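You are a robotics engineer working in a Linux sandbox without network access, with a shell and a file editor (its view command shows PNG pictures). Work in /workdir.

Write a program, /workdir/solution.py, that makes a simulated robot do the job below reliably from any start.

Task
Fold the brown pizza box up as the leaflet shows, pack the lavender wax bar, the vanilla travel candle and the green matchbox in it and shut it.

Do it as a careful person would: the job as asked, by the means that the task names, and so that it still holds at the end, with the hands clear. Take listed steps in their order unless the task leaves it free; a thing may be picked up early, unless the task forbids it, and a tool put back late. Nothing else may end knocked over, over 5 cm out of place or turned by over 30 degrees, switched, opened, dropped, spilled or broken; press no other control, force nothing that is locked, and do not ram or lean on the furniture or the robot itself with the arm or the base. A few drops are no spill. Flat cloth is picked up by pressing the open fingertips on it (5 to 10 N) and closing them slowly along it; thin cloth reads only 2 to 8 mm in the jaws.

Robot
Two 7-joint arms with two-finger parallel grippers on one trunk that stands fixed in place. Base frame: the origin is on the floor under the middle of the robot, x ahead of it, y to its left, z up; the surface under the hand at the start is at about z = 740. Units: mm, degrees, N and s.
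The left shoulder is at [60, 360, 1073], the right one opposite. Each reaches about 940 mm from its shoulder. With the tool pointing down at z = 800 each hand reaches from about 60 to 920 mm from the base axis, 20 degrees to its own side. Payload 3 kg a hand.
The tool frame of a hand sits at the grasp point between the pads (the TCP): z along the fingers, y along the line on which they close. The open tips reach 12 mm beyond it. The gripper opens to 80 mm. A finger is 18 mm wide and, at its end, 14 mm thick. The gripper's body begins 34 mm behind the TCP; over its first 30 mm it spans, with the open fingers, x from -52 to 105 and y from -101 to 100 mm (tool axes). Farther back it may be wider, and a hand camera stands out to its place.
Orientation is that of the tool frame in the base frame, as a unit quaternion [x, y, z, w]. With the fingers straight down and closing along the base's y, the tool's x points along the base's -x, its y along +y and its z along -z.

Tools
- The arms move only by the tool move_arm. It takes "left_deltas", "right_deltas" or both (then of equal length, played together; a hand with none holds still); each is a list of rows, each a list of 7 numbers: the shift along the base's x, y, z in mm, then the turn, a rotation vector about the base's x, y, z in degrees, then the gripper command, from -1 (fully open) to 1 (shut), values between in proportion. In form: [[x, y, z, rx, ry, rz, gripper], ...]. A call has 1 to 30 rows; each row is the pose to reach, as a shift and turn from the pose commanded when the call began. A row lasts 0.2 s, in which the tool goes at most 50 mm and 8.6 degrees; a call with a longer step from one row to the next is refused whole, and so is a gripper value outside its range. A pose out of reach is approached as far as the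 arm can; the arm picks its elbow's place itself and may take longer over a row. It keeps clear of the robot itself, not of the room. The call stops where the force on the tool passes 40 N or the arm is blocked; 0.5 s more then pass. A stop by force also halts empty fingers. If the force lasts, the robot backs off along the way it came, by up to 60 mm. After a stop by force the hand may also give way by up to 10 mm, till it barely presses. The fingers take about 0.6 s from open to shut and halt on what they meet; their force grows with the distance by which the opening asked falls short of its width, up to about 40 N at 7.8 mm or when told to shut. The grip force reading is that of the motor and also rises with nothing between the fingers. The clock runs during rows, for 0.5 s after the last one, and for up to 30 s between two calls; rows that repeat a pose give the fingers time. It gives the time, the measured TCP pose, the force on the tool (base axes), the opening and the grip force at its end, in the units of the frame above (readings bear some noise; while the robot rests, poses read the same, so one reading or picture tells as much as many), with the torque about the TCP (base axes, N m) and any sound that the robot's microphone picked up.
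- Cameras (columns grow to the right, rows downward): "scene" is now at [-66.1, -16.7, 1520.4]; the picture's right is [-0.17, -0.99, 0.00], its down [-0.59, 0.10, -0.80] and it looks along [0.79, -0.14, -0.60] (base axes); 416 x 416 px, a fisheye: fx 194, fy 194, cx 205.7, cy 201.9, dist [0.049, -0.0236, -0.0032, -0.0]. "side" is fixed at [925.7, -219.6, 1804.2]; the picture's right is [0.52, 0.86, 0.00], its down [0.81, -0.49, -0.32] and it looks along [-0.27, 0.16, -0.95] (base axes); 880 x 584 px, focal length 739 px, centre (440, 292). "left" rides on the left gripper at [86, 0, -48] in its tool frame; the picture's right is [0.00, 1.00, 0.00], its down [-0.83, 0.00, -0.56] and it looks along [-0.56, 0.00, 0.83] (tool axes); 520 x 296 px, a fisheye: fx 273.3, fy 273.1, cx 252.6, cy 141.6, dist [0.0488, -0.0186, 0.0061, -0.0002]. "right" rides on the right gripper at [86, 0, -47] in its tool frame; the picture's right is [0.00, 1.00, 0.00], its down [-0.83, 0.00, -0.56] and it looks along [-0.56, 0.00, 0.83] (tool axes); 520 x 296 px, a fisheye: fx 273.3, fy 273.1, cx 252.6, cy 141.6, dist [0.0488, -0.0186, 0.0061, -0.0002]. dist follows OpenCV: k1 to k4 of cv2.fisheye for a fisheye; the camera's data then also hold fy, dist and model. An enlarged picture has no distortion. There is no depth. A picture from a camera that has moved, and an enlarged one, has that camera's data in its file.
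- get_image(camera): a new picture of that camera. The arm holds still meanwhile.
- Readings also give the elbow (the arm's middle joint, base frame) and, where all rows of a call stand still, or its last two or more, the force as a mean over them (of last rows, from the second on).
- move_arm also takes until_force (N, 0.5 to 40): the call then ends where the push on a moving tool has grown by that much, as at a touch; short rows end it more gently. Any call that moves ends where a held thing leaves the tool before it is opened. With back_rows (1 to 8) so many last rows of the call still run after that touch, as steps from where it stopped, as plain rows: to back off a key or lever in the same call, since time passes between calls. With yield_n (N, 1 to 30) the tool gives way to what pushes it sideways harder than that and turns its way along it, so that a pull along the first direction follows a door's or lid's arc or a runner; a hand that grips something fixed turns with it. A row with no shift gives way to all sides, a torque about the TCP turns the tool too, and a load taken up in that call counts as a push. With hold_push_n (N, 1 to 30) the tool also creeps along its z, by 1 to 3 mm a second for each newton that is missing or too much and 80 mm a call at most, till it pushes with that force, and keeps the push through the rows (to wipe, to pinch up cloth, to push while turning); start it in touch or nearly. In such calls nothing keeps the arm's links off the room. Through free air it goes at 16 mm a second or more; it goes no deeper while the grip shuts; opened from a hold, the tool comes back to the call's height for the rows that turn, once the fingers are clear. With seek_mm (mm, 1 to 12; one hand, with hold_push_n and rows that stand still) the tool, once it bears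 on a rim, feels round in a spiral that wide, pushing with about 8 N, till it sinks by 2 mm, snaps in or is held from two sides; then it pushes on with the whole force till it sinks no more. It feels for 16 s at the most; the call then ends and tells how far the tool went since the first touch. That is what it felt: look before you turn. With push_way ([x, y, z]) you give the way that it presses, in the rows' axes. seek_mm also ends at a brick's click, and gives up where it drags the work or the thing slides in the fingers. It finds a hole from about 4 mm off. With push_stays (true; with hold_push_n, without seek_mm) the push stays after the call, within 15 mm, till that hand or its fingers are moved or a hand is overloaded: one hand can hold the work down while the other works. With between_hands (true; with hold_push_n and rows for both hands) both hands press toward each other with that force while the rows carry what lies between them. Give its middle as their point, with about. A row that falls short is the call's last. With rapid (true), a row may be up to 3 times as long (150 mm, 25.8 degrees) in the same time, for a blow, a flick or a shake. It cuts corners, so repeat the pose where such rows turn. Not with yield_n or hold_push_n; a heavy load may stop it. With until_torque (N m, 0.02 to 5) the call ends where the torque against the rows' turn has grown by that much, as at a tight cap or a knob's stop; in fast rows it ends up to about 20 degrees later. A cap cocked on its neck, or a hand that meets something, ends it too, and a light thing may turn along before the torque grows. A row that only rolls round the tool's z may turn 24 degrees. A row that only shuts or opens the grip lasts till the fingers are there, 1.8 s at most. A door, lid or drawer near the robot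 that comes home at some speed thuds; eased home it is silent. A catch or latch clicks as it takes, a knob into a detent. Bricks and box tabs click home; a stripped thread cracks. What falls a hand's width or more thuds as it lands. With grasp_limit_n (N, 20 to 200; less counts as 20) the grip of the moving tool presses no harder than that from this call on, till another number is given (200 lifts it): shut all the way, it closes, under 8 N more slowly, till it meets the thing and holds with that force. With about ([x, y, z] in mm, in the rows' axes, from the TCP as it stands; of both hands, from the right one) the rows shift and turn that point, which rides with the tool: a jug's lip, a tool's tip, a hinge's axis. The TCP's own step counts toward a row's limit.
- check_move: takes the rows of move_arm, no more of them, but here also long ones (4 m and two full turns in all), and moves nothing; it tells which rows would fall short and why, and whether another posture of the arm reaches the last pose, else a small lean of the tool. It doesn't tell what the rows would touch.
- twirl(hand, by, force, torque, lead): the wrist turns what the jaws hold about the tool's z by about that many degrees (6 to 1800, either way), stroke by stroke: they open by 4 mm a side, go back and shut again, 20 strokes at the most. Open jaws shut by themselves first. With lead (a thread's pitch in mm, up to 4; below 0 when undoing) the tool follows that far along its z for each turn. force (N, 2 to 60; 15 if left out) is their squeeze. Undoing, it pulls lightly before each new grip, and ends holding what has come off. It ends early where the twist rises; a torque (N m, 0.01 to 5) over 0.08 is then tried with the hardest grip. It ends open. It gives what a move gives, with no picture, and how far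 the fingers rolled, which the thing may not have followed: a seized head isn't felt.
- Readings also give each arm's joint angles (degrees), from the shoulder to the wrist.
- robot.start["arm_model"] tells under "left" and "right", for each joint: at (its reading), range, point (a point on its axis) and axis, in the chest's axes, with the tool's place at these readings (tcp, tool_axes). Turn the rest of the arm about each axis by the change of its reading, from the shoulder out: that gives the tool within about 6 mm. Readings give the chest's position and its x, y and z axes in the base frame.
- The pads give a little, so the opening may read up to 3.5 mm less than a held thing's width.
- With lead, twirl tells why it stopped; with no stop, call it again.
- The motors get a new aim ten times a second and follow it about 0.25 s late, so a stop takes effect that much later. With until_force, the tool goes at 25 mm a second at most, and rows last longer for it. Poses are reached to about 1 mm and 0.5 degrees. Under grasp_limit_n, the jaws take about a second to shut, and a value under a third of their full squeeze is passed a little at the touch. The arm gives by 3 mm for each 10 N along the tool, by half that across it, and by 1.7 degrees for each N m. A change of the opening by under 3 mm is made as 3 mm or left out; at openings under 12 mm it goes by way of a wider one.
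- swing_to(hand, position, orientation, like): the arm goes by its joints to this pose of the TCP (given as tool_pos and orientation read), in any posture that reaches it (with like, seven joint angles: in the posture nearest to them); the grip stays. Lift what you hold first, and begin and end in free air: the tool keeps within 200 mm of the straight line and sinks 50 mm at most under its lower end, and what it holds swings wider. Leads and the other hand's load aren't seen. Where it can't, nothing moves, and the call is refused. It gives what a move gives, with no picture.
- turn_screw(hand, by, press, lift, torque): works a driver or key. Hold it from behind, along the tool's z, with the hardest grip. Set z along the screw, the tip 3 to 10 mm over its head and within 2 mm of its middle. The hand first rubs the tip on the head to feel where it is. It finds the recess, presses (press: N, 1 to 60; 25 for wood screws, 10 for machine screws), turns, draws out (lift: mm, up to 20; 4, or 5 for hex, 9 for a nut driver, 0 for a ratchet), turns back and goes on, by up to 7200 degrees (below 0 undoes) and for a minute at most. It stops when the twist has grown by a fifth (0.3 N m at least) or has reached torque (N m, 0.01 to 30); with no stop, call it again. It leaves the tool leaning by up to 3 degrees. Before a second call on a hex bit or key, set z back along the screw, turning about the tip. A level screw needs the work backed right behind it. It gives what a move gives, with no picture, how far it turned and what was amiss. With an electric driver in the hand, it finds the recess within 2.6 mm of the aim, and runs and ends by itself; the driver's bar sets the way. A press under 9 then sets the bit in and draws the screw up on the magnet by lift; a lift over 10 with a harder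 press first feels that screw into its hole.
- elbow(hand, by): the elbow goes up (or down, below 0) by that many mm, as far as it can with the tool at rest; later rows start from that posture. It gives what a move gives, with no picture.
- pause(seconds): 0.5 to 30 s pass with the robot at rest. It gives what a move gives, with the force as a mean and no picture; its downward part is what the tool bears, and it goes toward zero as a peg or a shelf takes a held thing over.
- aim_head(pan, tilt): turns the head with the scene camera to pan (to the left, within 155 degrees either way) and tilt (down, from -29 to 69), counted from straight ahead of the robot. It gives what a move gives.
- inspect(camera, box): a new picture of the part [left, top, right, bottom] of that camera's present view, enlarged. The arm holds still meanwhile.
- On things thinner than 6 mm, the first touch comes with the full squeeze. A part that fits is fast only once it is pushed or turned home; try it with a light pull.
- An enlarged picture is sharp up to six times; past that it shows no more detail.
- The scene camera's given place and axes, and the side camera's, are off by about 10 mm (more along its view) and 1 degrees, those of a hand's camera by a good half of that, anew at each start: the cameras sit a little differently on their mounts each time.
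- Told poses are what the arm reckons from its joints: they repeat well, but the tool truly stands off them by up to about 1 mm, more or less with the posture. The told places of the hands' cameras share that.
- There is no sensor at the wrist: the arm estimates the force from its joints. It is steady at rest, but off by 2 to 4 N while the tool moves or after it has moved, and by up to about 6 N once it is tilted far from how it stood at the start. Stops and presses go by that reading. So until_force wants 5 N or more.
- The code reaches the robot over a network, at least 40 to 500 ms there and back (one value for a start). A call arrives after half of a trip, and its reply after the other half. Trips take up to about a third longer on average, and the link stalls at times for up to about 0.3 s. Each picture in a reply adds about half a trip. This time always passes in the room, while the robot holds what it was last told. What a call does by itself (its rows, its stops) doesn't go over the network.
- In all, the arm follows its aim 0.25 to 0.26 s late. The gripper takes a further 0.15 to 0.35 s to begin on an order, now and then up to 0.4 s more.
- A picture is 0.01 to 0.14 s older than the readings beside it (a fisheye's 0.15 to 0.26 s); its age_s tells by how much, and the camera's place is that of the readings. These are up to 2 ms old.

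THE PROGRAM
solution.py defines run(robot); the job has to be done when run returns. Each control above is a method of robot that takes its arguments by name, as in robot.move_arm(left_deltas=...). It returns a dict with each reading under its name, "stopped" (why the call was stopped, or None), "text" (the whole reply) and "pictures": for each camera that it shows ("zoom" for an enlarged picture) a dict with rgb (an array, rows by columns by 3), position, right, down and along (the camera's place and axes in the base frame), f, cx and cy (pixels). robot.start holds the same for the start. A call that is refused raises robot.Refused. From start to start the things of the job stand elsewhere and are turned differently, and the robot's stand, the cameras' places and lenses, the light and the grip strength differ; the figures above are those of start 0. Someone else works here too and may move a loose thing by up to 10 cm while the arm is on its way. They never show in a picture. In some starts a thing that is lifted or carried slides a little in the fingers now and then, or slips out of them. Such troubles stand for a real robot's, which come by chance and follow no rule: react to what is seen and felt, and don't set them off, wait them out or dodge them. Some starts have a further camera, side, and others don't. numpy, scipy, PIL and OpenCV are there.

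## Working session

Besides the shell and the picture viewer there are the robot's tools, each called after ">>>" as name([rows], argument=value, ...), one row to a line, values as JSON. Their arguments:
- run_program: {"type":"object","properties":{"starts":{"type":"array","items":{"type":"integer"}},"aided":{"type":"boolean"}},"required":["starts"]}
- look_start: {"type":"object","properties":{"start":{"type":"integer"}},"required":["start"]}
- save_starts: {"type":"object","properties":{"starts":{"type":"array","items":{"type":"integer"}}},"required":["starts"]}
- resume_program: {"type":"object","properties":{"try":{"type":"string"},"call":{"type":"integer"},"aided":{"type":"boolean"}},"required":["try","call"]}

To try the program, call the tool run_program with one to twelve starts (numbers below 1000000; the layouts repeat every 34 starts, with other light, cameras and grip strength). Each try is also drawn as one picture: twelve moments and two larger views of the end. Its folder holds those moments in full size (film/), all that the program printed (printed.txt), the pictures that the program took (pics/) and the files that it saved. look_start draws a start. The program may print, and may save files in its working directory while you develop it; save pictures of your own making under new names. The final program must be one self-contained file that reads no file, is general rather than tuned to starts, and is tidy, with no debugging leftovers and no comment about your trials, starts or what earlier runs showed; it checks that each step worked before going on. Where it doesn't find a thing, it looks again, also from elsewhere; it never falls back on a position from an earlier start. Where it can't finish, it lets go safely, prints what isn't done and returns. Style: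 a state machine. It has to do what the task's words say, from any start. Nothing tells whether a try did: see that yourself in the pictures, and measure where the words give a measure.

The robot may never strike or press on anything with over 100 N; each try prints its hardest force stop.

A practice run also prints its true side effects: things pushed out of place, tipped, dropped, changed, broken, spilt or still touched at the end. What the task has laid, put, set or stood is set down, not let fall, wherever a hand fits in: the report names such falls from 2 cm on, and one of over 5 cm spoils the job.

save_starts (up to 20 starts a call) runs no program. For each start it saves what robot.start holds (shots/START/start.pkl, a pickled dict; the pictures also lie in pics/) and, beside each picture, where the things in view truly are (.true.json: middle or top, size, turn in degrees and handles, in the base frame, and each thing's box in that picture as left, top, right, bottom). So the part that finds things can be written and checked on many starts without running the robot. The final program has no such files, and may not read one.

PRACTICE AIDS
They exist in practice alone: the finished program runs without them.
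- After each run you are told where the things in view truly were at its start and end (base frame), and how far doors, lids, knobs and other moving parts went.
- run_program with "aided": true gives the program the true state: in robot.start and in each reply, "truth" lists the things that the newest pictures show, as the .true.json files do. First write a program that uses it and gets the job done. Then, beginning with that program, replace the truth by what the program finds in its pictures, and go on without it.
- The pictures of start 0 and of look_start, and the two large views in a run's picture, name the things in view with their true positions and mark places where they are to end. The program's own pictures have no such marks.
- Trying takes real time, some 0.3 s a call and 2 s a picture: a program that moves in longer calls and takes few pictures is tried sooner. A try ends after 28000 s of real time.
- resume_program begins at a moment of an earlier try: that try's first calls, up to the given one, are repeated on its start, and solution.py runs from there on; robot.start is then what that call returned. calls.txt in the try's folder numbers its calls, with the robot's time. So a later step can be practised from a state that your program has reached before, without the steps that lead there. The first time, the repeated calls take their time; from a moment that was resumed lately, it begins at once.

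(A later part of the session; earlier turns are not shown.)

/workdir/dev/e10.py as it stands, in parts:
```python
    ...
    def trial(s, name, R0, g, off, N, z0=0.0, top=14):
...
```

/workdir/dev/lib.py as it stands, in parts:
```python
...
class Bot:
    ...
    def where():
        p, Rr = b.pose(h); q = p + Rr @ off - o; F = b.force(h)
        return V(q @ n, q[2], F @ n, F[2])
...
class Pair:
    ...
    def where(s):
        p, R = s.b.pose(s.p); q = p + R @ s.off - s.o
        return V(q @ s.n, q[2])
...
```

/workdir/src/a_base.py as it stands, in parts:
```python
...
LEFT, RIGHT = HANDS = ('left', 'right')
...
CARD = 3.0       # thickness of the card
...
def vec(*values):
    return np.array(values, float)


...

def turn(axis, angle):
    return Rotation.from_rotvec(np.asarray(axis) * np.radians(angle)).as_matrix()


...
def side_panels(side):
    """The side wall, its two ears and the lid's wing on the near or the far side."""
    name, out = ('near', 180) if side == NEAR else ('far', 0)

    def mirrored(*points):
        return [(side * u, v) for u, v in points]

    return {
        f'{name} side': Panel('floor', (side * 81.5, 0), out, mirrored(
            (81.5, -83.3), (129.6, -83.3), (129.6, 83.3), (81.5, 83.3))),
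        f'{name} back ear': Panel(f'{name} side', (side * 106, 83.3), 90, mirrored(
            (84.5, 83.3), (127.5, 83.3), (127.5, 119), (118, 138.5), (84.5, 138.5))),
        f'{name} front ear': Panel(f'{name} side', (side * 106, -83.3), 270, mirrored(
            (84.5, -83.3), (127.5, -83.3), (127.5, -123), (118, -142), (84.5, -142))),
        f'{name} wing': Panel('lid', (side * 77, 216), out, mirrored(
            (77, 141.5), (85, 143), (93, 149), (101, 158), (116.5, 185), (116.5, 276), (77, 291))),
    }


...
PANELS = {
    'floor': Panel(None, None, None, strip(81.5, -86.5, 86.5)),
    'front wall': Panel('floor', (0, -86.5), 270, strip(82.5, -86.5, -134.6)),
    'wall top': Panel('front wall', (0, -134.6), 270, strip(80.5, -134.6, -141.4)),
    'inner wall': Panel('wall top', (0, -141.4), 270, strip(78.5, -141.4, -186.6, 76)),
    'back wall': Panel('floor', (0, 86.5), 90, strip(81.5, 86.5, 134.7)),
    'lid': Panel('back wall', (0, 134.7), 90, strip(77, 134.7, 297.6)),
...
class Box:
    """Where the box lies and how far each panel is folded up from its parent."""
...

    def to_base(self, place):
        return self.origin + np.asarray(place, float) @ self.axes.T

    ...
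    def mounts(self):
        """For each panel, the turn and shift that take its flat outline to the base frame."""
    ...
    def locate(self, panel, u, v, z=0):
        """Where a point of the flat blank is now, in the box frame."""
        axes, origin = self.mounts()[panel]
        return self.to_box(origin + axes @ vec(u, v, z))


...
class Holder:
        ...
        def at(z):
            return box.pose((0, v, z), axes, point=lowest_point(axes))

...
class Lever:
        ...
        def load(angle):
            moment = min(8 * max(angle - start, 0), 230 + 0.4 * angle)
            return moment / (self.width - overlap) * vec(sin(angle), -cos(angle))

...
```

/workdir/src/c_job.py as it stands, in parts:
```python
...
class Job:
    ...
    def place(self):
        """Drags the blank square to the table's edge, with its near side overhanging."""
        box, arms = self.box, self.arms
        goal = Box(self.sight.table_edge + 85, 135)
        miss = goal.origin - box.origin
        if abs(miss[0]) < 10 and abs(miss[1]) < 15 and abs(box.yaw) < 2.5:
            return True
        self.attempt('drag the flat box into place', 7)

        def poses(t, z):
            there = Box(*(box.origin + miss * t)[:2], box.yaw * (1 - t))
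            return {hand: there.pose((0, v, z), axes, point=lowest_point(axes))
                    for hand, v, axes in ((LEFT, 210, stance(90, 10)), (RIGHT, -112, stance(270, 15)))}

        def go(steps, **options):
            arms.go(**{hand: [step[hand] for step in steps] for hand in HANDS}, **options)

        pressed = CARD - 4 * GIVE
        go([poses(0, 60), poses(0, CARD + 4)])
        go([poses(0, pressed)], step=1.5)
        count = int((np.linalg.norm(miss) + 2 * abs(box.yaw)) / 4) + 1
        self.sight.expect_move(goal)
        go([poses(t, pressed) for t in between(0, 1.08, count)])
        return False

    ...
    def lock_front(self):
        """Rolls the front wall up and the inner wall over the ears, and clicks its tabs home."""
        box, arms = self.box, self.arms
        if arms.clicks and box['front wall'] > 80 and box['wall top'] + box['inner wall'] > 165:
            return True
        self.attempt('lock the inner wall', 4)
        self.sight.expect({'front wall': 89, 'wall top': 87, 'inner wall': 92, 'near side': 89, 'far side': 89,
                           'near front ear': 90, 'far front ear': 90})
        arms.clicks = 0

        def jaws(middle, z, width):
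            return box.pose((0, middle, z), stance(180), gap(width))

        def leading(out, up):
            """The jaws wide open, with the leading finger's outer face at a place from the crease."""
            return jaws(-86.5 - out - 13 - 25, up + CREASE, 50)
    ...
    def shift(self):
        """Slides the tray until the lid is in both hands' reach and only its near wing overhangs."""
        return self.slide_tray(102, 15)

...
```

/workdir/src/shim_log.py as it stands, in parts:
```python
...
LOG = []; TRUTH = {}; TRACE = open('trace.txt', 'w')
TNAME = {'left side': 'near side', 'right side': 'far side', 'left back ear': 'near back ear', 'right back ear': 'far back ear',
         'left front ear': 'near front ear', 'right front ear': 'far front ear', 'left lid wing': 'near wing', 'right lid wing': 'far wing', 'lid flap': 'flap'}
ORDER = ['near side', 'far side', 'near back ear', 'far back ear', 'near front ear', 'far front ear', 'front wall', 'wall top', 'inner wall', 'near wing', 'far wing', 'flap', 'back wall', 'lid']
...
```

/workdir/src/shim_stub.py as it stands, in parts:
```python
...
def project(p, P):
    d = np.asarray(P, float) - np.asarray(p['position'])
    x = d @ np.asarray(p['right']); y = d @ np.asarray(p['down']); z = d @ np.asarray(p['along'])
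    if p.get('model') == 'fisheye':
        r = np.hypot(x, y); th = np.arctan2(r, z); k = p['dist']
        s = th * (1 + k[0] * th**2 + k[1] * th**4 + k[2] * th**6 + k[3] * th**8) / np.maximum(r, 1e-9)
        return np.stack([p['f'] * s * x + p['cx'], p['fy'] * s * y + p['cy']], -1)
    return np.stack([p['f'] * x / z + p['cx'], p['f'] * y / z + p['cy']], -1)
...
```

View /workdir/v/a.png

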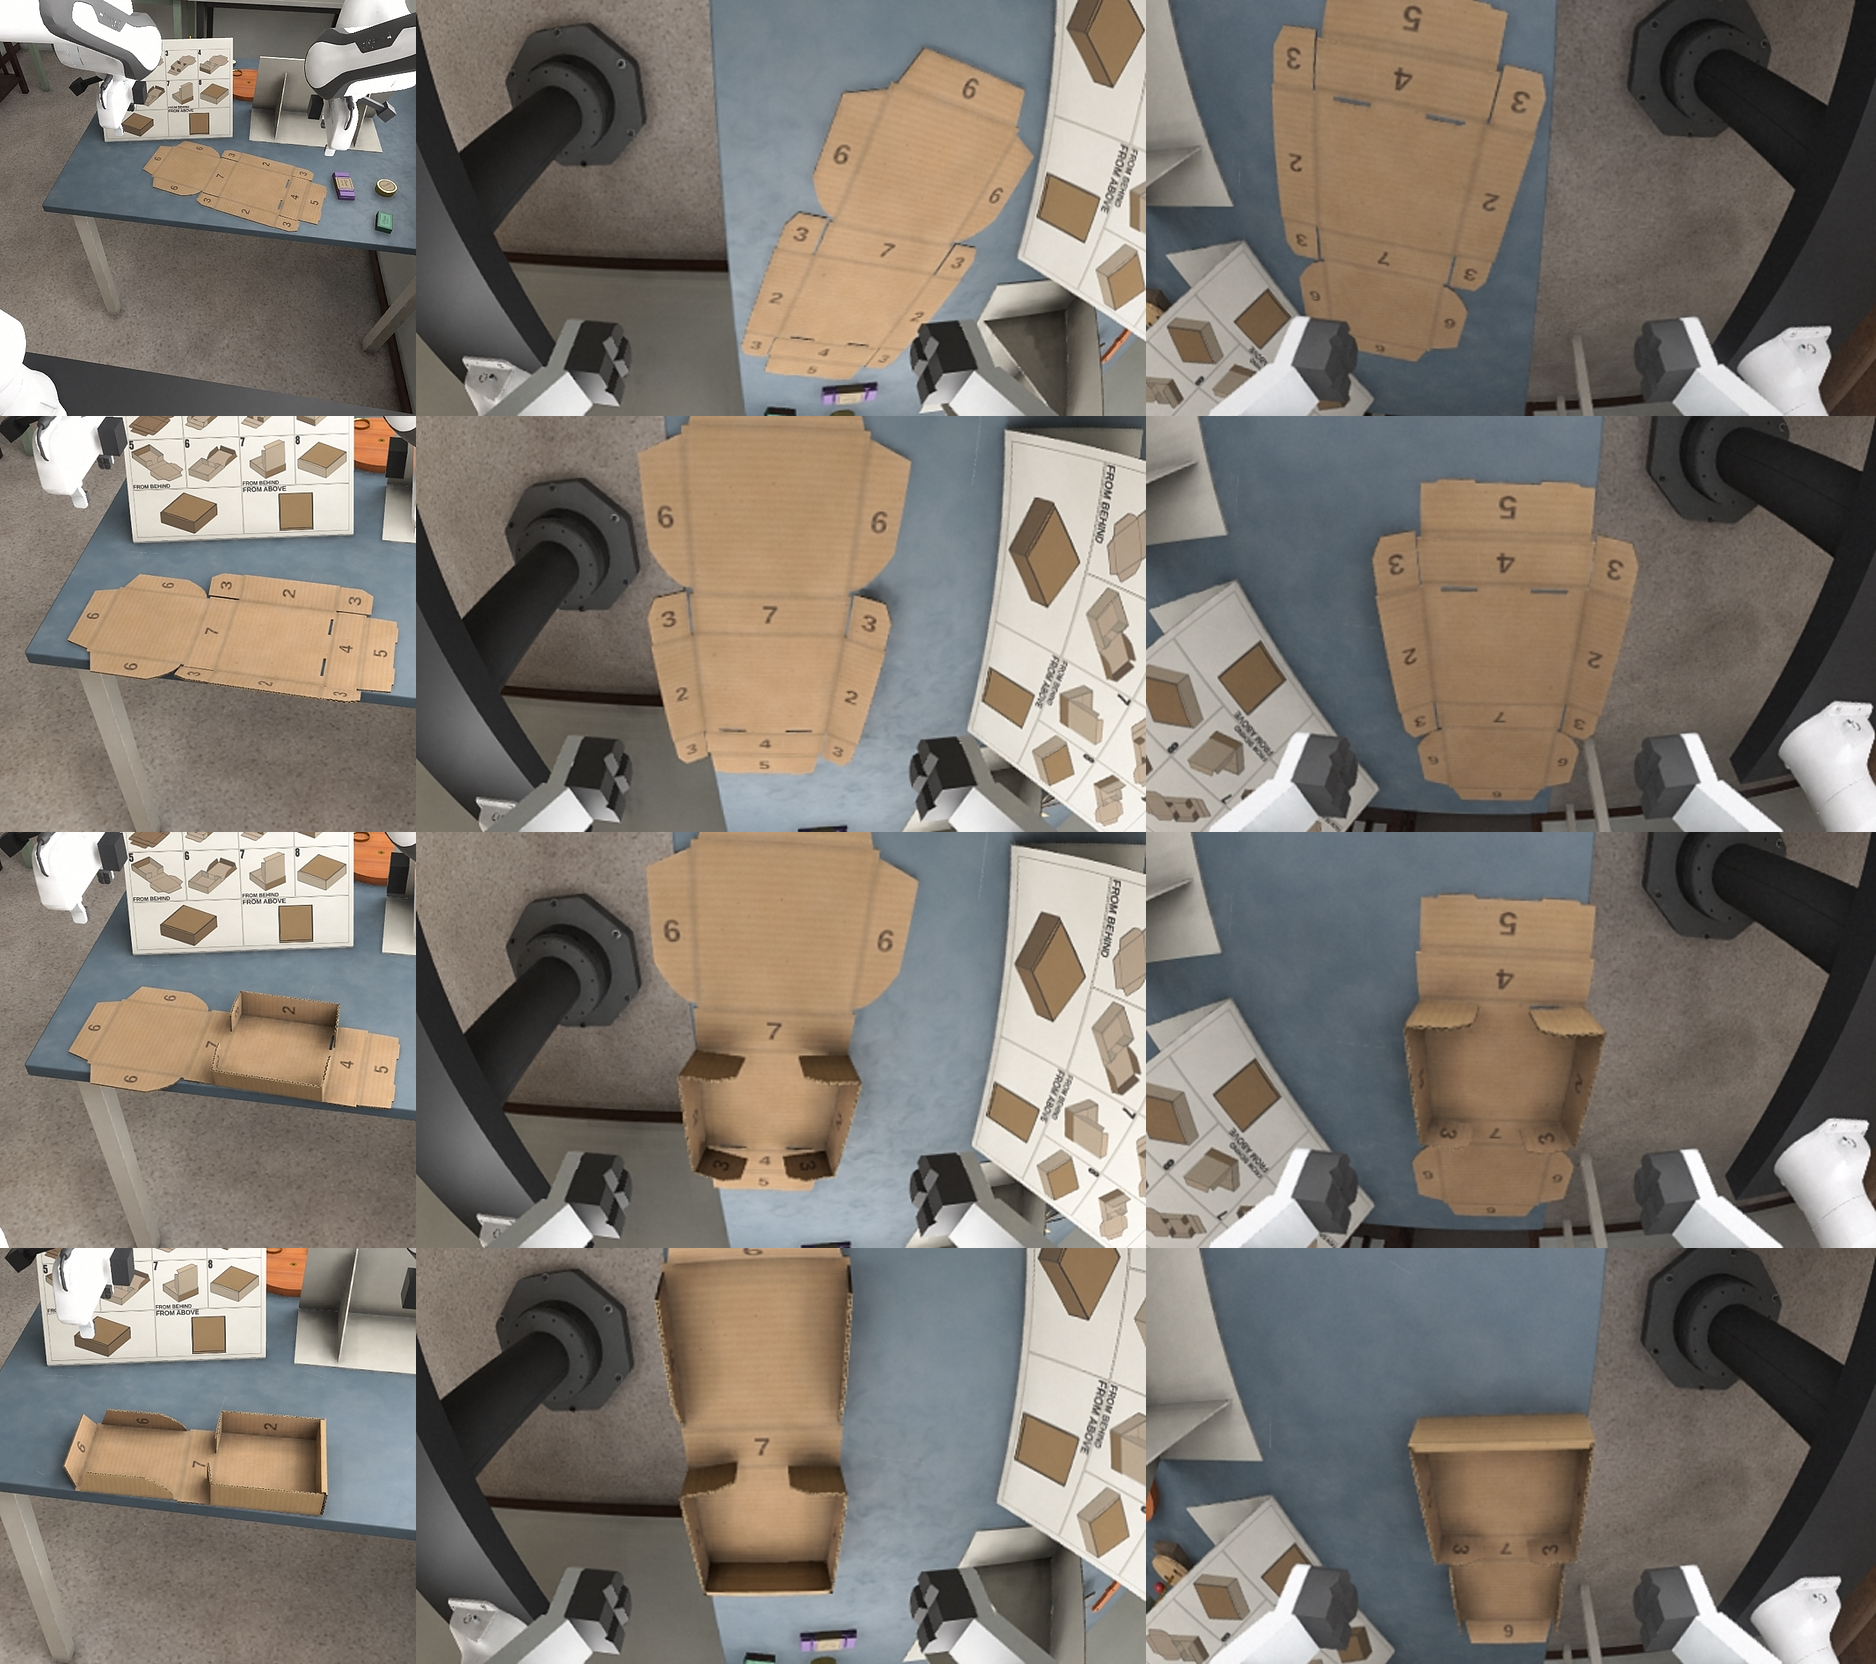

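```bash
cd /workdir && mkdir -p dev2 && cat > src/b_sight.py <<'E'


# ---------------------------------------------------------------------------- seeing

def unit(vectors):
    return vectors / np.maximum(np.linalg.norm(vectors, axis=-1, keepdims=True), 1e-9)


def dots(a, b):
    return (a * b).sum(-1)


class View:
    """A picture and its camera. `errors` tells for each camera how far it sits off its told pose,
    as a shift and a turn."""

    def __init__(self, camera, picture, errors):
        self.camera, self.picture, self.errors = camera, picture, errors
        self.axes = np.column_stack([picture[key] for key in ('right', 'down', 'along')])
        self.mount = self.axes if camera in HANDS else np.eye(3)
        self.colour = np.log(cv2.GaussianBlur(picture['rgb'].astype(np.float32), (0, 0), 0.7) + 8)
        self.brown = self.colour[..., 0] - self.colour[..., 2]
        self.light = self.colour.mean(2)

    def eye(self):
        return vec(*self.picture['position']) + self.mount @ self.errors[self.camera][:3]

    def project(self, points):
        picture = self.picture
        ray = (points - self.eye()) @ (turn(self.mount @ self.errors[self.camera][3:], 1) @ self.axes)
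        if picture.get('model') == 'fisheye':
            aside = np.maximum(np.hypot(ray[..., 0], ray[..., 1]), 1e-9)
            angle = np.arctan2(aside, ray[..., 2])
            scale = angle * np.polyval([*picture['dist'][::-1], 1], angle ** 2) / aside
        else:
            scale = 1 / np.maximum(ray[..., 2], 1)
        focus = picture['f'], picture.get('fy', picture['f'])
        return ray[..., :2] * scale[..., None] * focus + (picture['cx'], picture['cy'])

    def shows(self, pixels, margin=3):
        return ((pixels > margin) & (pixels < vec(*self.brown.shape[::-1]) - 1 - margin)).all(-1)

    @staticmethod
    def read(image, pixels):
        """The image at a two-dimensional array of pixels."""
        return cv2.remap(image, pixels.astype(np.float32), None, cv2.INTER_LINEAR, borderMode=cv2.BORDER_REPLICATE)


class Outline:
    """Points spread along the edges of all the panels."""

    def __init__(self, spacing=6):
        owners, frames = [], []
        self.bounds = np.zeros((len(PANELS), 3, 7))
        for owner, panel in enumerate(PANELS.values()):
            corners = np.array([vec(*corner, 0) for corner in panel.outline])
            for k, (a, b) in enumerate(zip(corners, np.roll(corners, -1, 0))):
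                out = unit(np.cross(b - a, Z))
                out *= np.sign(out @ (a - corners.mean(0)))
                self.bounds[owner, :, k] = out[0], out[1], -out @ a
                count = int(np.linalg.norm(b - a) / spacing)
                for t in (np.arange(count) + 0.5) / max(count, 1):
                    owners.append(owner)
                    frames.append((a + (b - a) * t, unit(b - a), out, Z))
        self.owner, self.frames = np.array(owners), np.array(frames)
        u, v = np.abs(self.frames[:, 0, 0]), self.frames[:, 0, 1]
        self.frames[(v < -186) & (u > 26) & (u < 63), 0, 1] -= 3  # the inner wall's tabs

    def placed(self, box):
        """Each point's place, the way along its edge, the way out of its panel and the panel's normal."""
        axes, origins = map(np.array, zip(*box.mounts().values()))
        frames = self.frames @ axes[self.owner].transpose(0, 2, 1)
        frames[:, 0] += origins[self.owner]
        return frames.transpose(1, 0, 2), axes, origins

    def first_hits(self, axes, origins, eye, targets):
        """The panel that each ray from the eye through a target meets first, and how far behind the target."""
        start = (eye - origins)[:, None] @ axes
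        way = (targets - eye) @ axes
        reach = -start[..., 2] / np.where(way[..., 2] == 0, 1e-9, way[..., 2])
        hits = start + reach[..., None] * way
        hits[..., 2] = 1
        reach[((hits @ self.bounds).max(2) > 0) | (reach < 0)] = np.inf
        return reach.argmin(0), (reach.min(0) - 1) * np.linalg.norm(targets - eye, axis=1)


OUTLINE = Outline()


class Edges:
    """The outline's points at which a view should show an edge: a rim against the background, or a
    step from card to card."""

    def __init__(self, view, placed):
        (points, along, out, normals), axes, origins = placed
        self.view, eye = view, view.eye()
        across = np.cross(unit(points - eye), along)
        length, across = np.linalg.norm(across, axis=1), unit(across)
        across *= np.sign(dots(across, out))[:, None]
        panels, behind = OUTLINE.first_hits(axes, origins, eye, np.vstack([points - 2 * across, points + 5 * across]))
        count = len(points)
        thickness = across * (CARD / 2 * np.abs(dots(across, normals)))[:, None]
        pixels = view.project(np.stack([points + thickness, points + thickness + along, points + thickness + across]))
        self.index = np.flatnonzero((panels[:count] == OUTLINE.owner) & np.isfinite(behind[:count])
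                                    & (behind[count:] > 9) & (length > 0.4) & view.shows(pixels[0]))
        pixels = pixels[:, self.index]
        self.points, self.across = points[self.index], across[self.index]
        self.thickness, self.pixels = thickness[self.index], pixels[0]
        self.rim = np.isinf(behind[count:][self.index])
        self.weight = length[self.index] * np.where(self.rim, 1, 0.5)
        self.normals = unit(pixels[1] - pixels[0])[:, ::-1] * (1, -1)
        self.normals *= np.sign(dots(self.normals, pixels[2] - pixels[0]))[:, None]

    def contrast(self, shifts, half):
        """How clear an edge is at each shift along the normals; 1 is the least that counts as one."""
        if not len(self.index):
            return np.zeros((0, len(shifts)))

        def step(image):
            inner, outer = (self.view.read(image, self.pixels[:, None] + self.normals[:, None] * (shifts + by)[:, None])
                            for by in (-half, half))
            return inner - outer

        return np.where(self.rim[:, None], step(self.view.brown) / 0.14, np.abs(step(self.view.light)) / 0.09)

    def support(self):
        """For each point, from -1 to 1, whether the picture has an edge there."""
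        return sum(np.clip(self.contrast(vec(0), half)[:, 0] - 1, -1, 1) for half in (2, 4.5)) / 2

    def match(self, reach):
        """The pixels of the edges found within `reach` along the normals, and how much each counts."""
        shifts = np.arange(-reach, reach + 1.0)
        contrast = self.contrast(shifts, 1.5)
        peaks = (contrast[:, 1:-1] >= contrast[:, :-2]) & (contrast[:, 1:-1] >= contrast[:, 2:])
        merit = peaks * np.minimum(contrast[:, 1:-1], 3) / (1 + (shifts[1:-1] / reach) ** 2)
        rows, best = np.arange(len(merit)), merit.argmax(1) + 1
        before, peak, after = (contrast[rows, best + by] for by in (-1, 0, 1))
        shift = shifts[best] + np.clip((after - before) / np.maximum(2 * (2 * peak - before - after), 1e-6), -1, 1)
        return self.pixels + self.normals * shift[:, None], self.weight * np.clip(merit[rows, best - 1] - 0.5, 0, 1)


def edges_in(views, box):
    placed = OUTLINE.placed(box)
    return [Edges(view, placed) for view in views]


def evidence(views, box):
    return sum(edges.weight @ edges.support() for edges in edges_in(views, box))


def agreement(views, box):
    """For each panel, the share of its edges that the views show where they should be, and their number."""
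    seen, count = np.zeros((2, len(PANELS)))
    for edges in edges_in(views, box):
        np.add.at(seen, OUTLINE.owner[edges.index], edges.weight * (edges.support() > 0))
        np.add.at(count, OUTLINE.owner[edges.index], edges.weight)
    return seen, count


def refine(views, box, reaches, slack, cameras=()):
    """Fits the box to the edges near where it should show them, by robust least squares.

    `slack` tells how many degrees each panel may be off; the errors of `cameras` are fitted too.
    """
    panels, errors = list(slack), views[0].errors
    values = vec(box.x, box.y, box.yaw, *(box[panel] for panel in panels), *(e for c in cameras for e in errors[c]))
    usual = np.concatenate([values[:3 + len(panels)], np.zeros(6 * len(cameras))])
    spread = vec(50, 50, 20, *slack.values(), *(s for c in cameras for s in np.repeat(CAMERA_SPREAD[c], 3)))

    def taken(values):
        errors.update(zip(cameras, values[3 + len(panels):].reshape(-1, 6)))
        return Box(*values[:3], {**box.angles, **dict(zip(panels, values[3:]))})

    for reach in reaches:
        sets = edges_in(views, taken(values))
        found, weights = zip(*(edges.match(reach) for edges in sets))

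        def misses(values):
            points = OUTLINE.placed(taken(values))[0][0]
            return np.concatenate([dots(edges.view.project(points[edges.index] + edges.thickness) - pixels, edges.normals)
                                   for edges, pixels in zip(sets, found)])

        miss = misses(values)
        slopes = np.column_stack([(misses(values + 0.1 * way) - miss) / 0.1 for way in np.eye(len(values))])
        change = np.zeros(len(values))
        for _ in range(4):
            weight = 0.3 * np.concatenate(weights) / (1 + ((miss + slopes @ change) / (reach / 4)) ** 2)
            change = np.linalg.solve(slopes.T * weight @ slopes + np.diag(spread ** -2),
                                     (usual - values) / spread ** 2 - slopes.T @ (weight * miss))
        values = values + change
    return taken(values)


CAMERA_SPREAD = {'scene': (10, 1), LEFT: (5, 0.6), RIGHT: (5, 0.6)}


def search(views, box, reach, swing):
    """Tries the box, folded as it is, at all places within `reach` and all turns within `swing`."""
    steps = np.arange(-reach, reach + 1, 12.0)
    shifts = np.stack(np.meshgrid(steps, steps, [0.0]), -1).reshape(-1, 1, 3)
    best = -np.inf, box
    for yaw in box.yaw + np.arange(-swing, swing + 1, 5):
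        score = np.zeros(len(shifts))
        for edges in edges_in(views, Box(box.x, box.y, yaw, box.angles)):
            points, across = edges.points[edges.rim][::4], edges.across[edges.rim][::4]
            if len(points):
                inner, outer = (edges.view.project(points + by * across + shifts) for by in (-14, 14))
                step = edges.view.read(edges.view.brown, inner) - edges.view.read(edges.view.brown, outer)
                score += (np.clip(step - 0.1, -0.1, 0.6) * edges.view.shows(inner) * edges.view.shows(outer)).sum(1)
        if score.max() > best[0]:
            best = score.max(), Box(*(box.origin + shifts[score.argmax(), 0])[:2], yaw, box.angles)
    return best[1]
E
cat > dev2/h.py <<'E'
import pickle,glob,time,sys,os,numpy as np,cv2
exec(open('/workdir/src/a_base.py').read()); exec(open('/workdir/src/b_sight.py').read())
ORDER = ['near side', 'far side', 'near back ear', 'far back ear', 'near front ear', 'far front ear', 'front wall', 'wall top', 'inner wall', 'near wing', 'far wing', 'flap', 'back wall', 'lid']
def line(b): return f'{b.x:6.1f} {b.y:6.1f} {b.yaw:5.1f} | ' + ' '.join(f'{b[k]:3.0f}' for k in ORDER)
def looks(run): return [pickle.load(open(f,'rb')) for f in sorted(glob.glob(f'/workdir/runs/{run}/look*.pkl'))]
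def truth(L):
    T=L['T']; t=T['box']; ang={k:T[k]['now'] if k in T else 0.0 for k in PANELS if k!='floor'}
    b0=Box(0,0,0,ang); A=[(0,0)]; B=[t['centre'][:2]]
    for k,uv in (('back wall',(0,86.5)),('front wall',(0,-86.5)),('near side',(-81.5,0)),('far side',(81.5,0)),('lid',(0,134.7)),('flap',(0,297.6)),('wall top',(0,-134.6))):
        if k in T and T[k]['n']==t['n']: A.append(b0.locate(k,*uv)[:2]); B.append(T[k]['pivot'][:2])
    A=np.array(A,float);B=np.array(B,float)
    if len(A)<3: return Box(*t['centre'][:2],t['yaw'],ang)
    a=A-A.mean(0);b=B-B.mean(0); yaw=np.degrees(np.arctan2((a[:,0]*b[:,1]-a[:,1]*b[:,0]).sum(),(a*b).sum()))
    o=B.mean(0)-turn(Z,yaw)[:2,:2]@A.mean(0); return Box(*o,yaw,ang)
def views(L,errors): return [View('scene' if k=='zoom' else k,p,errors) for k,p in L['views'].items() if k!='scene']
def fresh(): return {c:np.zeros(6) for c in ('scene',LEFT,RIGHT)}
def draw(vs,box,s=2,reach=None):
    out=[]
    for e in edges_in(vs,box):
        im=cv2.resize(e.view.picture['rgb'][:,:,::-1],None,fx=s,fy=s,interpolation=cv2.INTER_CUBIC); sup=e.support()
        for p,r,u in zip(e.pixels,e.rim,sup):
            cv2.circle(im,tuple(int(round(x*16)) for x in (p+.5)*s-.5),20,((0,255,0) if r else (255,255,0)) if u>0 else ((0,0,255) if r else (255,0,255)),-1,cv2.LINE_AA,4)
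        out.append(im)
    return out
def stack(ims):
    H=max(i.shape[0] for i in ims); return np.hstack([np.pad(i,((0,H-i.shape[0]),(0,0),(0,0))) for i in ims])
def vstack(ims):
    W=max(i.shape[1] for i in ims); return np.vstack([np.pad(i,((0,0),(0,W-i.shape[1]),(0,0))) for i in ims])
RUNS=[os.path.basename(d) for d in sorted(glob.glob('/workdir/runs/06[0-7]_start*')) if os.path.exists(d+'/look07.pkl') and pickle.load(open(d+'/look01.pkl','rb'))['kind']=='survey']
E
cat > dev2/t1.py <<'E'
exec(open('/workdir/dev2/h.py').read())
print(RUNS)
for run in RUNS:
    Ls=looks(run); E=fresh(); t=time.time()
    vs=views(Ls[0],E); b=search(vs,Box(640,0),240,45); t1=time.time()-t; T=truth(Ls[0])
    b1=refine(vs,b,(24,16,10,6,4,3),{},list(E)); 
    d=lambda b,T:f'{b.x-T.x:5.1f} {b.y-T.y:5.1f} {b.yaw-T.yaw:5.2f}'
    s,c=agreement(vs,b1)
    i=[k for k,L in enumerate(Ls) if L['kind']=='calib']; T2=truth(Ls[i[0]])
    vs=views(Ls[i[0]-1],E)+views(Ls[i[0]],E)+views(Ls[i[1]],E); t=time.time()
    b2=refine(vs,Box(T2.x+4,T2.y-4,T2.yaw+1),(16,10,6,4,3,3),{},list(E)); s2,c2=agreement(vs,b2)
    print(run,f'{t1:.1f}s',d(b,T),'|',d(b1,T),f'{s.sum()/c.sum():.2f} |',d(b2,T2),f'{s2.sum()/c2.sum():.2f} {time.time()-t:.1f}s', ' '.join(np.array2string(E[c],precision=1,suppress_small=True) for c in E))
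E
python3 dev2/t1.py
```

```text
['060_start28', '061_start1', '061_start25', '061_start30', '061_start4', '065_start14', '065_start2', '065_start20', '065_start29', '065_start5', '065_start9', '067_start1', '067_start14', '067_start16', '067_start19', '067_start23', '067_start3']
060_start28 1.7s   5.8   6.9 -0.41 |   0.7  -3.5 -0.19 0.97 |  -0.2   0.1 -0.02 0.95 0.6s [ 6.6 -2.4  8.9  0.1  0.5 -0.1] [-0.8  2.  -2.8 -0.3  0.5  0.2] [ 3.6 -1.8 12.5  0.2  0.2 -0.3]
061_start1 1.8s -11.0  -9.2 -0.82 |  -0.9  -2.1 -0.06 0.95 |   0.7  -0.2  0.16 0.96 0.3s [12.2  6.  -7.9  0.2 -0.3  0.7] [-0.4 -0.5  1.2 -0.7  0.4 -0.2] [ 3.5  0.2  0.6 -0.4  0.  -0.2]
061_start25 1.5s -14.0   1.9  1.88 |  -2.5   1.9  0.12 0.95 |  -0.1  -1.4  0.16 0.95 0.4s [15.4  1.5 -1.7 -0.4 -0.7  0.2] [ 3.4  4.4  2.  -0.5  0.8 -0.6] [ 6.5 -3.5 -0.3  0.2 -0.5 -0.2]
061_start30 1.7s  -8.4   6.8  0.71 |  -8.1  -2.9 -0.08 0.92 |  -0.9   0.3  0.06 0.95 0.3s [17.2 -5.3 -6.7 -1.1  0.5 -1.4] [ 2.3 -2.2 -4.1  0.1  0.3  0.1] [-8.5  0.6  3.5 -0.6  0.2  0.1]Traceback (most recent call last):
  File "/workdir/dev2/t1.py", line 9, in <module>
    i=[k for k,L in enumerate(Ls) if L['kind']=='calib']; T2=truth(Ls[i[0]])
                                                                      ~^^^
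IndexError: list index out of range
```

```bash
cd /workdir && sed -i "s/^RUNS=\(.*\)$/RUNS=\1\nRUNS=[r for r in RUNS if r!='061_start4']/" dev2/h.py && python3 dev2/t1.py; ls runs/061_start4/ | head -30
```

```text
['060_start28', '061_start1', '061_start25', '061_start30', '065_start14', '065_start2', '065_start20', '065_start29', '065_start5', '065_start9', '067_start1', '067_start14', '067_start16', '067_start19', '067_start23', '067_start3']
060_start28 1.7s   5.8   6.9 -0.41 |   0.7  -3.5 -0.19 0.97 |  -0.2   0.1 -0.02 0.95 0.3s [ 6.6 -2.4  8.9  0.1  0.5 -0.1] [-0.8  2.  -2.8 -0.3  0.5  0.2] [ 3.6 -1.8 12.5  0.2  0.2 -0.3]
061_start1 1.5s -11.0  -9.2 -0.82 |  -0.9  -2.1 -0.06 0.95 |   0.7  -0.2  0.16 0.96 0.4s [12.2  6.  -7.9  0.2 -0.3  0.7] [-0.4 -0.5  1.2 -0.7  0.4 -0.2] [ 3.5  0.2  0.6 -0.4  0.  -0.2]
061_start25 2.5s -14.0   1.9  1.88 |  -2.5   1.9  0.12 0.95 |  -0.1  -1.4  0.16 0.95 0.4s [15.4  1.5 -1.7 -0.4 -0.7  0.2] [ 3.4  4.4  2.  -0.5  0.8 -0.6] [ 6.5 -3.5 -0.3  0.2 -0.5 -0.2]
061_start30 2.5s  -8.4   6.8  0.71 |  -8.1  -2.9 -0.08 0.92 |  -0.9   0.3  0.06 0.95 0.3s [17.2 -5.3 -6.7 -1.1  0.5 -1.4] [ 2.3 -2.2 -4.1  0.1  0.3  0.1] [-8.5  0.6  3.5 -0.6  0.2  0.1]
065_start14 1.7s   2.4  -5.2 -0.88 |  -3.6  -2.2 -0.04 0.97 |   0.1  -1.5 -0.03 0.96 0.3s [ 16.    3.1 -14.6  -0.8   1.3  -0.7] [-0.7 -1.  -0.4  0.2  0.5  0.3] [-2.4  0.3 -4.4 -0.5  0.2 -0.2]
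065_start2 2.1s   4.0   5.6 -1.24 |  -0.4  -3.4 -0.12 0.96 |  -0.9   0.2 -0.17 0.96 0.3s [ 9.6 -0.7 -2.8 -0.2  0.8 -0.7] [ -3.3   2.  -10.5  -0.6   0.2  -0.2] [-0.1  5.  -3.5  0.4  0.2  0.5]
065_start20 1.6s   3.9  -6.6 -1.99 |  -4.5   2.3  0.48 0.97 |   0.1   0.7  0.08 0.95 0.3s [12.6  4.1 -1.1  0.7  0.8  0.1] [ 5.4 -2.5 16.2 -0.3  0.1  0.4] [ 1.2 -1.8  8.7  0.1 -0.1  0.3]
065_start29 2.1s  -8.4  -1.8  0.10 |  -5.3   5.4  0.06 0.93 |  -0.9   0.6  0.01 0.95 0.3s [12.3 -1.9 -0.5 -0.4  0.1  0.1] [ 2.6 -6.4 13.6  0.5  0.3  0.1] [ -3.2  -1.4 -15.3   0.2  -0.1  -0.1]
065_start5 2.0s   2.1   4.1  0.04 |  -1.7  -7.0  0.24 0.96 |  -0.7   0.1  0.12 0.95 0.3s [  8.5   4.6 -19.    0.1   0.2  -0.8] [-0.8  3.2 -7.9  0.1 -0.   0.1] [-2.2  0.8 17.6  0.4  0.4  0.6]
065_start9 2.0s  11.6   2.4  0.41 |   6.0  -0.6  0.12 0.97 |   0.4  -0.3  0.09 0.96 0.3s [-11.8  -3.1   0.8  -0.6   0.7  -0.5] [-4.6  0.6  0.8 -0.5  0.4  0. ] [ 5.5  2.4 -1.6 -0.1  0.1  0.2]
067_start1 1.5s   1.0  -9.2 -0.82 |  -0.8  -2.1 -0.05 0.95 |   0.6  -0.3  0.16 0.96 0.3s [12.1  5.6 -7.7  0.2 -0.3  0.7] [-0.5 -0.4  1.2 -0.7  0.4 -0.2] [ 3.1  0.1  0.2 -0.5  0.1 -0.2]
067_start14 2.0s   2.4  -5.2 -0.88 |  -3.6  -2.2 -0.04 0.97 |   0.0  -1.4 -0.03 0.96 0.3s [ 16.    3.  -14.7  -0.8   1.3  -0.7] [-0.7 -1.5 -0.3  0.1  0.5  0.3] [-2.4  0.  -4.5 -0.5  0.2 -0.2]
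067_start16 1.9s   0.1  -0.5  2.32 |  -2.8   2.3 -0.08 0.98 |  -0.2  -0.5  0.11 0.96 0.3s [-5.2 -3.3 16.3  0.5 -0.4  0.1] [ 2.8  8.  11.  -0.5 -0.2  0.1] [-2.6  3.1  5.7 -0.2  0.1 -0.6]
067_start19 1.5s  -0.9 -11.4 -2.22 |   0.2  -0.3  0.28 0.97 |  -0.1  -0.1 -0.05 0.96 0.3s [21.1  7.6 -7.9 -0.2  0.   0.8] [ 1.2  1.6 15.6  0.5 -0.6  0. ] [5.6 5.5 5.6 0.2 0.3 0.2]
067_start23 1.8s  -1.6  -2.8 -2.34 |  -0.9  -3.1  0.08 0.97 |   0.1  -1.3 -0.02 0.96 0.3s [17.7  4.2 -4.2  0.5 -0.   0. ] [ 1.6 -0.4  0.7  0.3  0.1 -0.1] [ 5.   4.  -2.4  0.6  0.4 -0.4]
067_start3 1.5s  -2.5   1.3 -2.43 |   1.2  -3.5  0.13 0.96 |  -0.1  -1.5 -0.07 0.95 0.3s [ 7.1  5.4  2.5  0.3  0.1 -0.2] [-0.3 -2.9  2.8 -0.  -0.   0.3] [ 3.4 -3.5  9.   0.6  0.3  0.1]
calls.txt
film
film.png
log.pkl
look01.pkl
look02.pkl
look03.pkl
look04.pkl
look05.pkl
look06.pkl
look07.pkl
look08.pkl
look09.pkl
pics
printed.txt
solution.py
trace.txt
```

```bash
cd /workdir && cat >> src/b_sight.py <<'E'


def scan(views, box, panels):
    """Tries panels at all angles, parents first, and keeps what the views bear out best."""
    for panel in [name for name in box.angles if name in panels and name != 'inner wall']:
        tied = ('wall top', 'inner wall') if panel == 'wall top' else (panel,)
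        step = 2 if panel in ('back wall', 'lid') else 4
        trials = [box.folded(dict.fromkeys(tied, angle)) for angle in np.arange(0, 121, step)]
        box = max([box, *trials], key=lambda trial: evidence(views, trial) - 0.05 * abs(trial[panel] - box[panel]))
    return box


def track(views, box, expected):
    """The box as the views show it, given how it was and the angles that were worked toward."""
    still = [name for name in box.angles if name not in expected]
    slack = {name: 3 for name in still}
    box = refine(views, box.folded(expected), (12, 8, 5), {}).folded(box.angles)
    if expected:
        box = max((scan(views, start, expected) for start in (box.folded(expected), box)[:len(expected)]),
                  key=lambda trial: evidence(views, trial))
    slack = {name: 8 if name in expected else 4 for name in box.angles}
    box = refine(views, box, (6, 4, 3), slack)
    seen, count = agreement(views, box)
    astray = [name for name, s, c in zip(PANELS, seen, count) if c > 8 and s < 0.6 * c]
    if astray:
        box = refine(views, scan(views, box, astray), (6, 4, 3), slack)
    return box
E
python3 - <<'E'
s=open('/workdir/src/a_base.py').read()
s=s.replace('''    def to_base(self, place):
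        return self.origin''','''    def folded(self, angles):
        return Box(self.x, self.y, self.yaw, {**self.angles, **angles})

    def to_base(self, place):
        return self.origin''')
s=s.replace('''def turn(axis, angle):
    return Rotation.from_rotvec(np.asarray(axis) * np.radians(angle)).as_matrix()''','''def turn(axis, angle):
    return cv2.Rodrigues(np.asarray(axis) * np.radians(angle))[0]''')
open('/workdir/src/a_base.py','w').write(s)
E
cat > dev2/t2.py <<'E'
exec(open('/workdir/dev2/h.py').read())
def calib(Ls):
    E=fresh(); vs=views(Ls[0],E); refine(vs,truth(Ls[0]),(24,16,10,6,4,3),{},list(E))
    i=[k for k,L in enumerate(Ls) if L['kind']=='calib']; T2=truth(Ls[i[0]])
    vs=views(Ls[i[0]-1],E)+views(Ls[i[0]],E)+views(Ls[i[1]],E)
    return E,refine(vs,Box(T2.x+4,T2.y-4,T2.yaw+1),(16,10,6,4,3,3),{},list(E)),i[1]+1
if __name__=='__main__':
  R=[]
  for run in (sys.argv[1:] or RUNS):
    Ls=looks(run); E,b,i0=calib(Ls); print(run)
    for k,L in enumerate(Ls):
        if k<i0 or L['kind']!='follow': continue
        T=truth(L); vs=views(L,E); t=time.time()
        if np.linalg.norm(T.origin-b.origin)>15 and not L['expected']: b=Box(T.x+3,T.y+4,T.yaw+1,b.angles)
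        b=track(vs,b,L['expected']); s,c=agreement(vs,b); d=[b[n]-T[n] for n in ORDER]
        stale=[L['T'][n]['n']!=L['T']['box']['n'] for n in ORDER]
        R.append(dict(run=run,k=k+1,state=L['state'],pos=(b.x-T.x,b.y-T.y,b.yaw-T.yaw),d=d,stale=stale,T=[T[n] for n in ORDER],share=s.sum()/c.sum(),b=(b.x,b.y,b.yaw,b.angles),E={c:e.copy() for c,e in E.items()}))
        print(f"{k+1:2d} {L['state'][:9]:9s} {time.time()-t:.1f}s {s.sum()/c.sum():.2f} {b.x-T.x:4.1f} {b.y-T.y:4.1f} {b.yaw-T.yaw:4.1f} |",' '.join(f"{T[n]:3.0f}{x:+3.0f}{'?' if st else ' '}" if abs(x)>2.5 else f'{T[n]:3.0f}    ' for n,x,st in zip(ORDER,d,stale)),flush=True)
  pickle.dump(R,open('/workdir/dev2/R_%s.pkl'%(sys.argv[1] if len(sys.argv)>1 else 'all'),'wb'))
E
OMP_NUM_THREADS=1 python3 dev2/t2.py 065_start2 067_start1
```

```text
065_start2
 7 RAISE_SID 0.5s 0.95 -0.5 -0.1 -0.1 |  27       0       0       0       0       0       0       0      -0       0       0       0       0      -0    
 8 RAISE_SID 0.5s 0.94 -0.4 -0.2 -0.1 |  27      28       0       0       0       0       0       0      -0       0       0       0       0      -0    
 9 BEND_SIDE 1.4s 0.94 -0.7 -0.4 -0.2 |  27      82       0      -1       0      -1       0      -0       0       0       0       0       0      -0    
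10 BEND_SIDE 0.6s 0.95 -0.6 -0.1 -0.1 |  76      82       0      -1       0      -1       0      -0       0       0       0       0      -0       0    
11 EARS      1.1s 0.93 -0.6 -0.1 -0.1 |  76      81      87 -3   -1       0      -1       0      -0       0       0       0       0       0      -0    
12 EARS      1.1s 0.93 -0.5 -0.3 -0.2 |  76      82      87 -4   87       0      -1       0      -0       0       0       0       0      -0       0    
13 EARS      1.3s 0.94 -0.5 -0.3 -0.1 |  76      82      87      87      87 +4   -1       0      -0       0       0       0       0       0      -0    
14 EARS      1.6s 0.94 -0.5 -0.3 -0.1 |  76      82      87      87      87 +4   87       0      -0       0       0       0       0       0      -0    
15 RAISE_FRO 2.8s 0.94 -0.6 -0.2 -0.1 |  76      82      83 -3   87      86 +3   87      11       1       1       0       0       0      -0       0    
16 LOCK_FRON 6.2s 0.94 -0.2  0.2 -0.0 |  90      89      82 -4   87      90+14   90+12   89      89+11   90 +5    0       0       0       0      -0    
17 SHIFT     0.2s 0.94 -0.7 -0.3 -0.0 |  90      89      82 -4   87 -3   90+16   90+11   89      89+12   90 +5    0       0       0      -0       0    
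18 WINGS     0.6s 0.97 -0.3  0.4 -0.0 |  90      89      82 -4   87 -3   90+16   90+11   89      89 +8   90      26       0       0      -0       0    
19 WINGS     0.5s 0.95 -0.2  0.6 -0.1 |  90      89      82 -4   87      90+15   90+11   89      89+10   90      95       0       0      -0       0    
20 WINGS     0.5s 0.95 -0.1  0.2 -0.2 |  90      89      82 -4   86      90+16   90+10   89      89+11   90      95      29       0      -0       0    
21 WINGS     0.5s 0.95 -0.3  0.2 -0.2 |  90      89      82 -4   86 -3   90+15   90+10   89      89+11   90      95      95       0      -0       0    
22 FLAP      0.5s 0.95 -0.0  0.5 -0.1 |  90      89      82 -4   86 -4   90+14   90+10   89      89+12   90      95      95      32      -0       0    
23 FLAP      0.5s 0.95 -0.2  0.3 -0.1 |  89      89      82 -4   86 -4   90+13   90+10   89      89+13   90 -3   95 +3   95      62      -0       0    
24 BACK_WALL 7.8s 0.47  3.9 53.8 -0.1 |  89      89      87-27?  87-82?  90+13   90+11   89+23   89+31   90+30   95+20   95+16   62-30   56-11?  -1 -4 
27 PACK      4.1s 0.85 -1.0  0.0  0.3 |  89      89      87-27   87      90+12   90 +9   89+30   89+29   90+28   95 +5   95+12   62-23   23 +5   -1    
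30 PACK      0.2s 0.87 -1.3 -0.1  0.3 |  89      89      87-26   87      90+12   90+10   89+30   89+30   90+28   95 +4   95 +6   62-17   23      -1    
33 PACK      0.2s 0.93 -0.9 -1.2  0.0 |  89      89      87-27   87      90+13   90+10   89+31   89+30   90+28   95 +3   95      62 -7   23 -3   -1 +4 
35 SHUT_LID  5.1s 0.90 -0.9 -0.8 -0.1 |  89      90      89-17   90 -6   90+13   90+10   89+30   89+30   90+28   95 +3?  95      85-25   88 -4   94    
067_start1
 7 RAISE_SID 0.5s 0.95  0.3 -0.3  0.1 |  27       0       0       0       0       0       0       0       0       0       0       0      -0       0    
 8 RAISE_SID 1.2s 0.95  0.5 -0.4  0.2 |  27      29       0       0       0       0       0       0      -0       0       0       0      -0      -0    
 9 BEND_SIDE 1.5s 0.94  0.5 -0.0  0.0 |  27      82       0      -1       0      -1      -0      -0       0 -3    0       0       0      -0       0    
10 BEND_SIDE 0.5s 0.95  0.9 -0.1  0.1 |  76      82       0      -1       0      -1      -0      -0       0       0       0       0       0       0    
11 EARS      0.5s 0.93  0.7 -0.2  0.0 |  76      82      86 -3   -1       0      -1       0      -0       0       0       0       0      -0       0    
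12 EARS      0.5s 0.94  0.8 -0.2  0.1 |  76      82      86 -3   87 -3    0      -1       0      -0       0       0       0       0      -0       0    
13 EARS      0.5s 0.95  0.4 -0.2  0.1 |  76      82      86 -4   87 -3   88      -1       0      -0       0       0       0       0       0      -0    
14 EARS      0.5s 0.95  0.6 -0.3  0.2 |  76      82      86 -4   87 -3   88      87       0      -0       0       0       0       0      -0       0    
15 RAISE_FRO 2.3s 0.95  0.5  0.1  0.2 |  76      82      82 -3   87 -3   88      86      10       3       1       0       0       0       0      -0    
16 LOCK_FRON 5.4s 0.96  1.0  0.0  0.2 |  90      89      79      87 -3   90 -4   90+12   89      88 -5   91-16    0       0       0       0      -0    
17 SHIFT     0.2s 0.98  1.4  0.4  0.3 |  90      89      79      87      90 -4   90+12   89      88      91-16    0       0       0      -0       0    
18 WINGS     0.5s 0.96  1.0  0.2  0.2 |  90      89      79 -3   87 -3   90 -5   90+12   89      88      91-16   26       0       0      -0       0    
19 WINGS     0.6s 0.96  1.5  0.5  0.2 |  90      89      79 -3   87 -3   90 -6   90+12   89      88 +3   91-16   94       0       0      -0       0    
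20 WINGS     0.5s 0.96  1.1  0.4  0.2 |  90      89      79 -3   87 -3   90 -6   90+12   89      88 +4   91-16   94      27       0      -0       0    
21 WINGS     0.7s 0.96  1.3  0.6  0.1 |  90      89      79 -3   86      90 -6   90+11   89      88 +5   91-16   94      98       0      -0      -0    
22 FLAP      0.6s 0.97  1.2  0.6  0.2 |  90      89      79 -3   86      90 -7   90+11   89      88 +6   91-16   94      97      29      -0      -0    
23 FLAP      0.5s 0.96  1.3 -0.2  0.1 |  89      89      79 -3   86      90 -7   90+11   89      88 +7   91-16   94      97      63 -3   -0       0    
24 BACK_WALL 0.2s 0.97  0.7 -0.4  0.1 |  90      89      79 -4   86 -3   90 -7   90+11?  89      88 +7   91-16   94      97      63      -0       0    
25 BACK_WALL 7.5s 0.67  1.1 38.5  0.0 |  89      89      81-62?  86+21?  90 -7   90+11   89-73   88-31   91-33   94      97      63+55    3+16?  19-16 
26 BACK_WALL 1.5s 0.97  0.5  0.3  0.0 |  90      89      81-62   86+19   90 -7?  90+12   89      88      91 -7   94      97      63 +5    3 +5   20 -7 
27 BACK_WALL 4.3s 0.97  0.9 -0.3  0.1 |  89      89      84-66   86+19?  90 -7   90+12   89      88      91 -7   94      97      55      11      23    
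28 BACK_WALL 4.2s 0.94  1.5 -0.9  0.2 |  90      89      86-69   86+19?  90 -7   90+13   89      88 +3   91 -7   94      97      56 -6   18 -4   25 +4 
```

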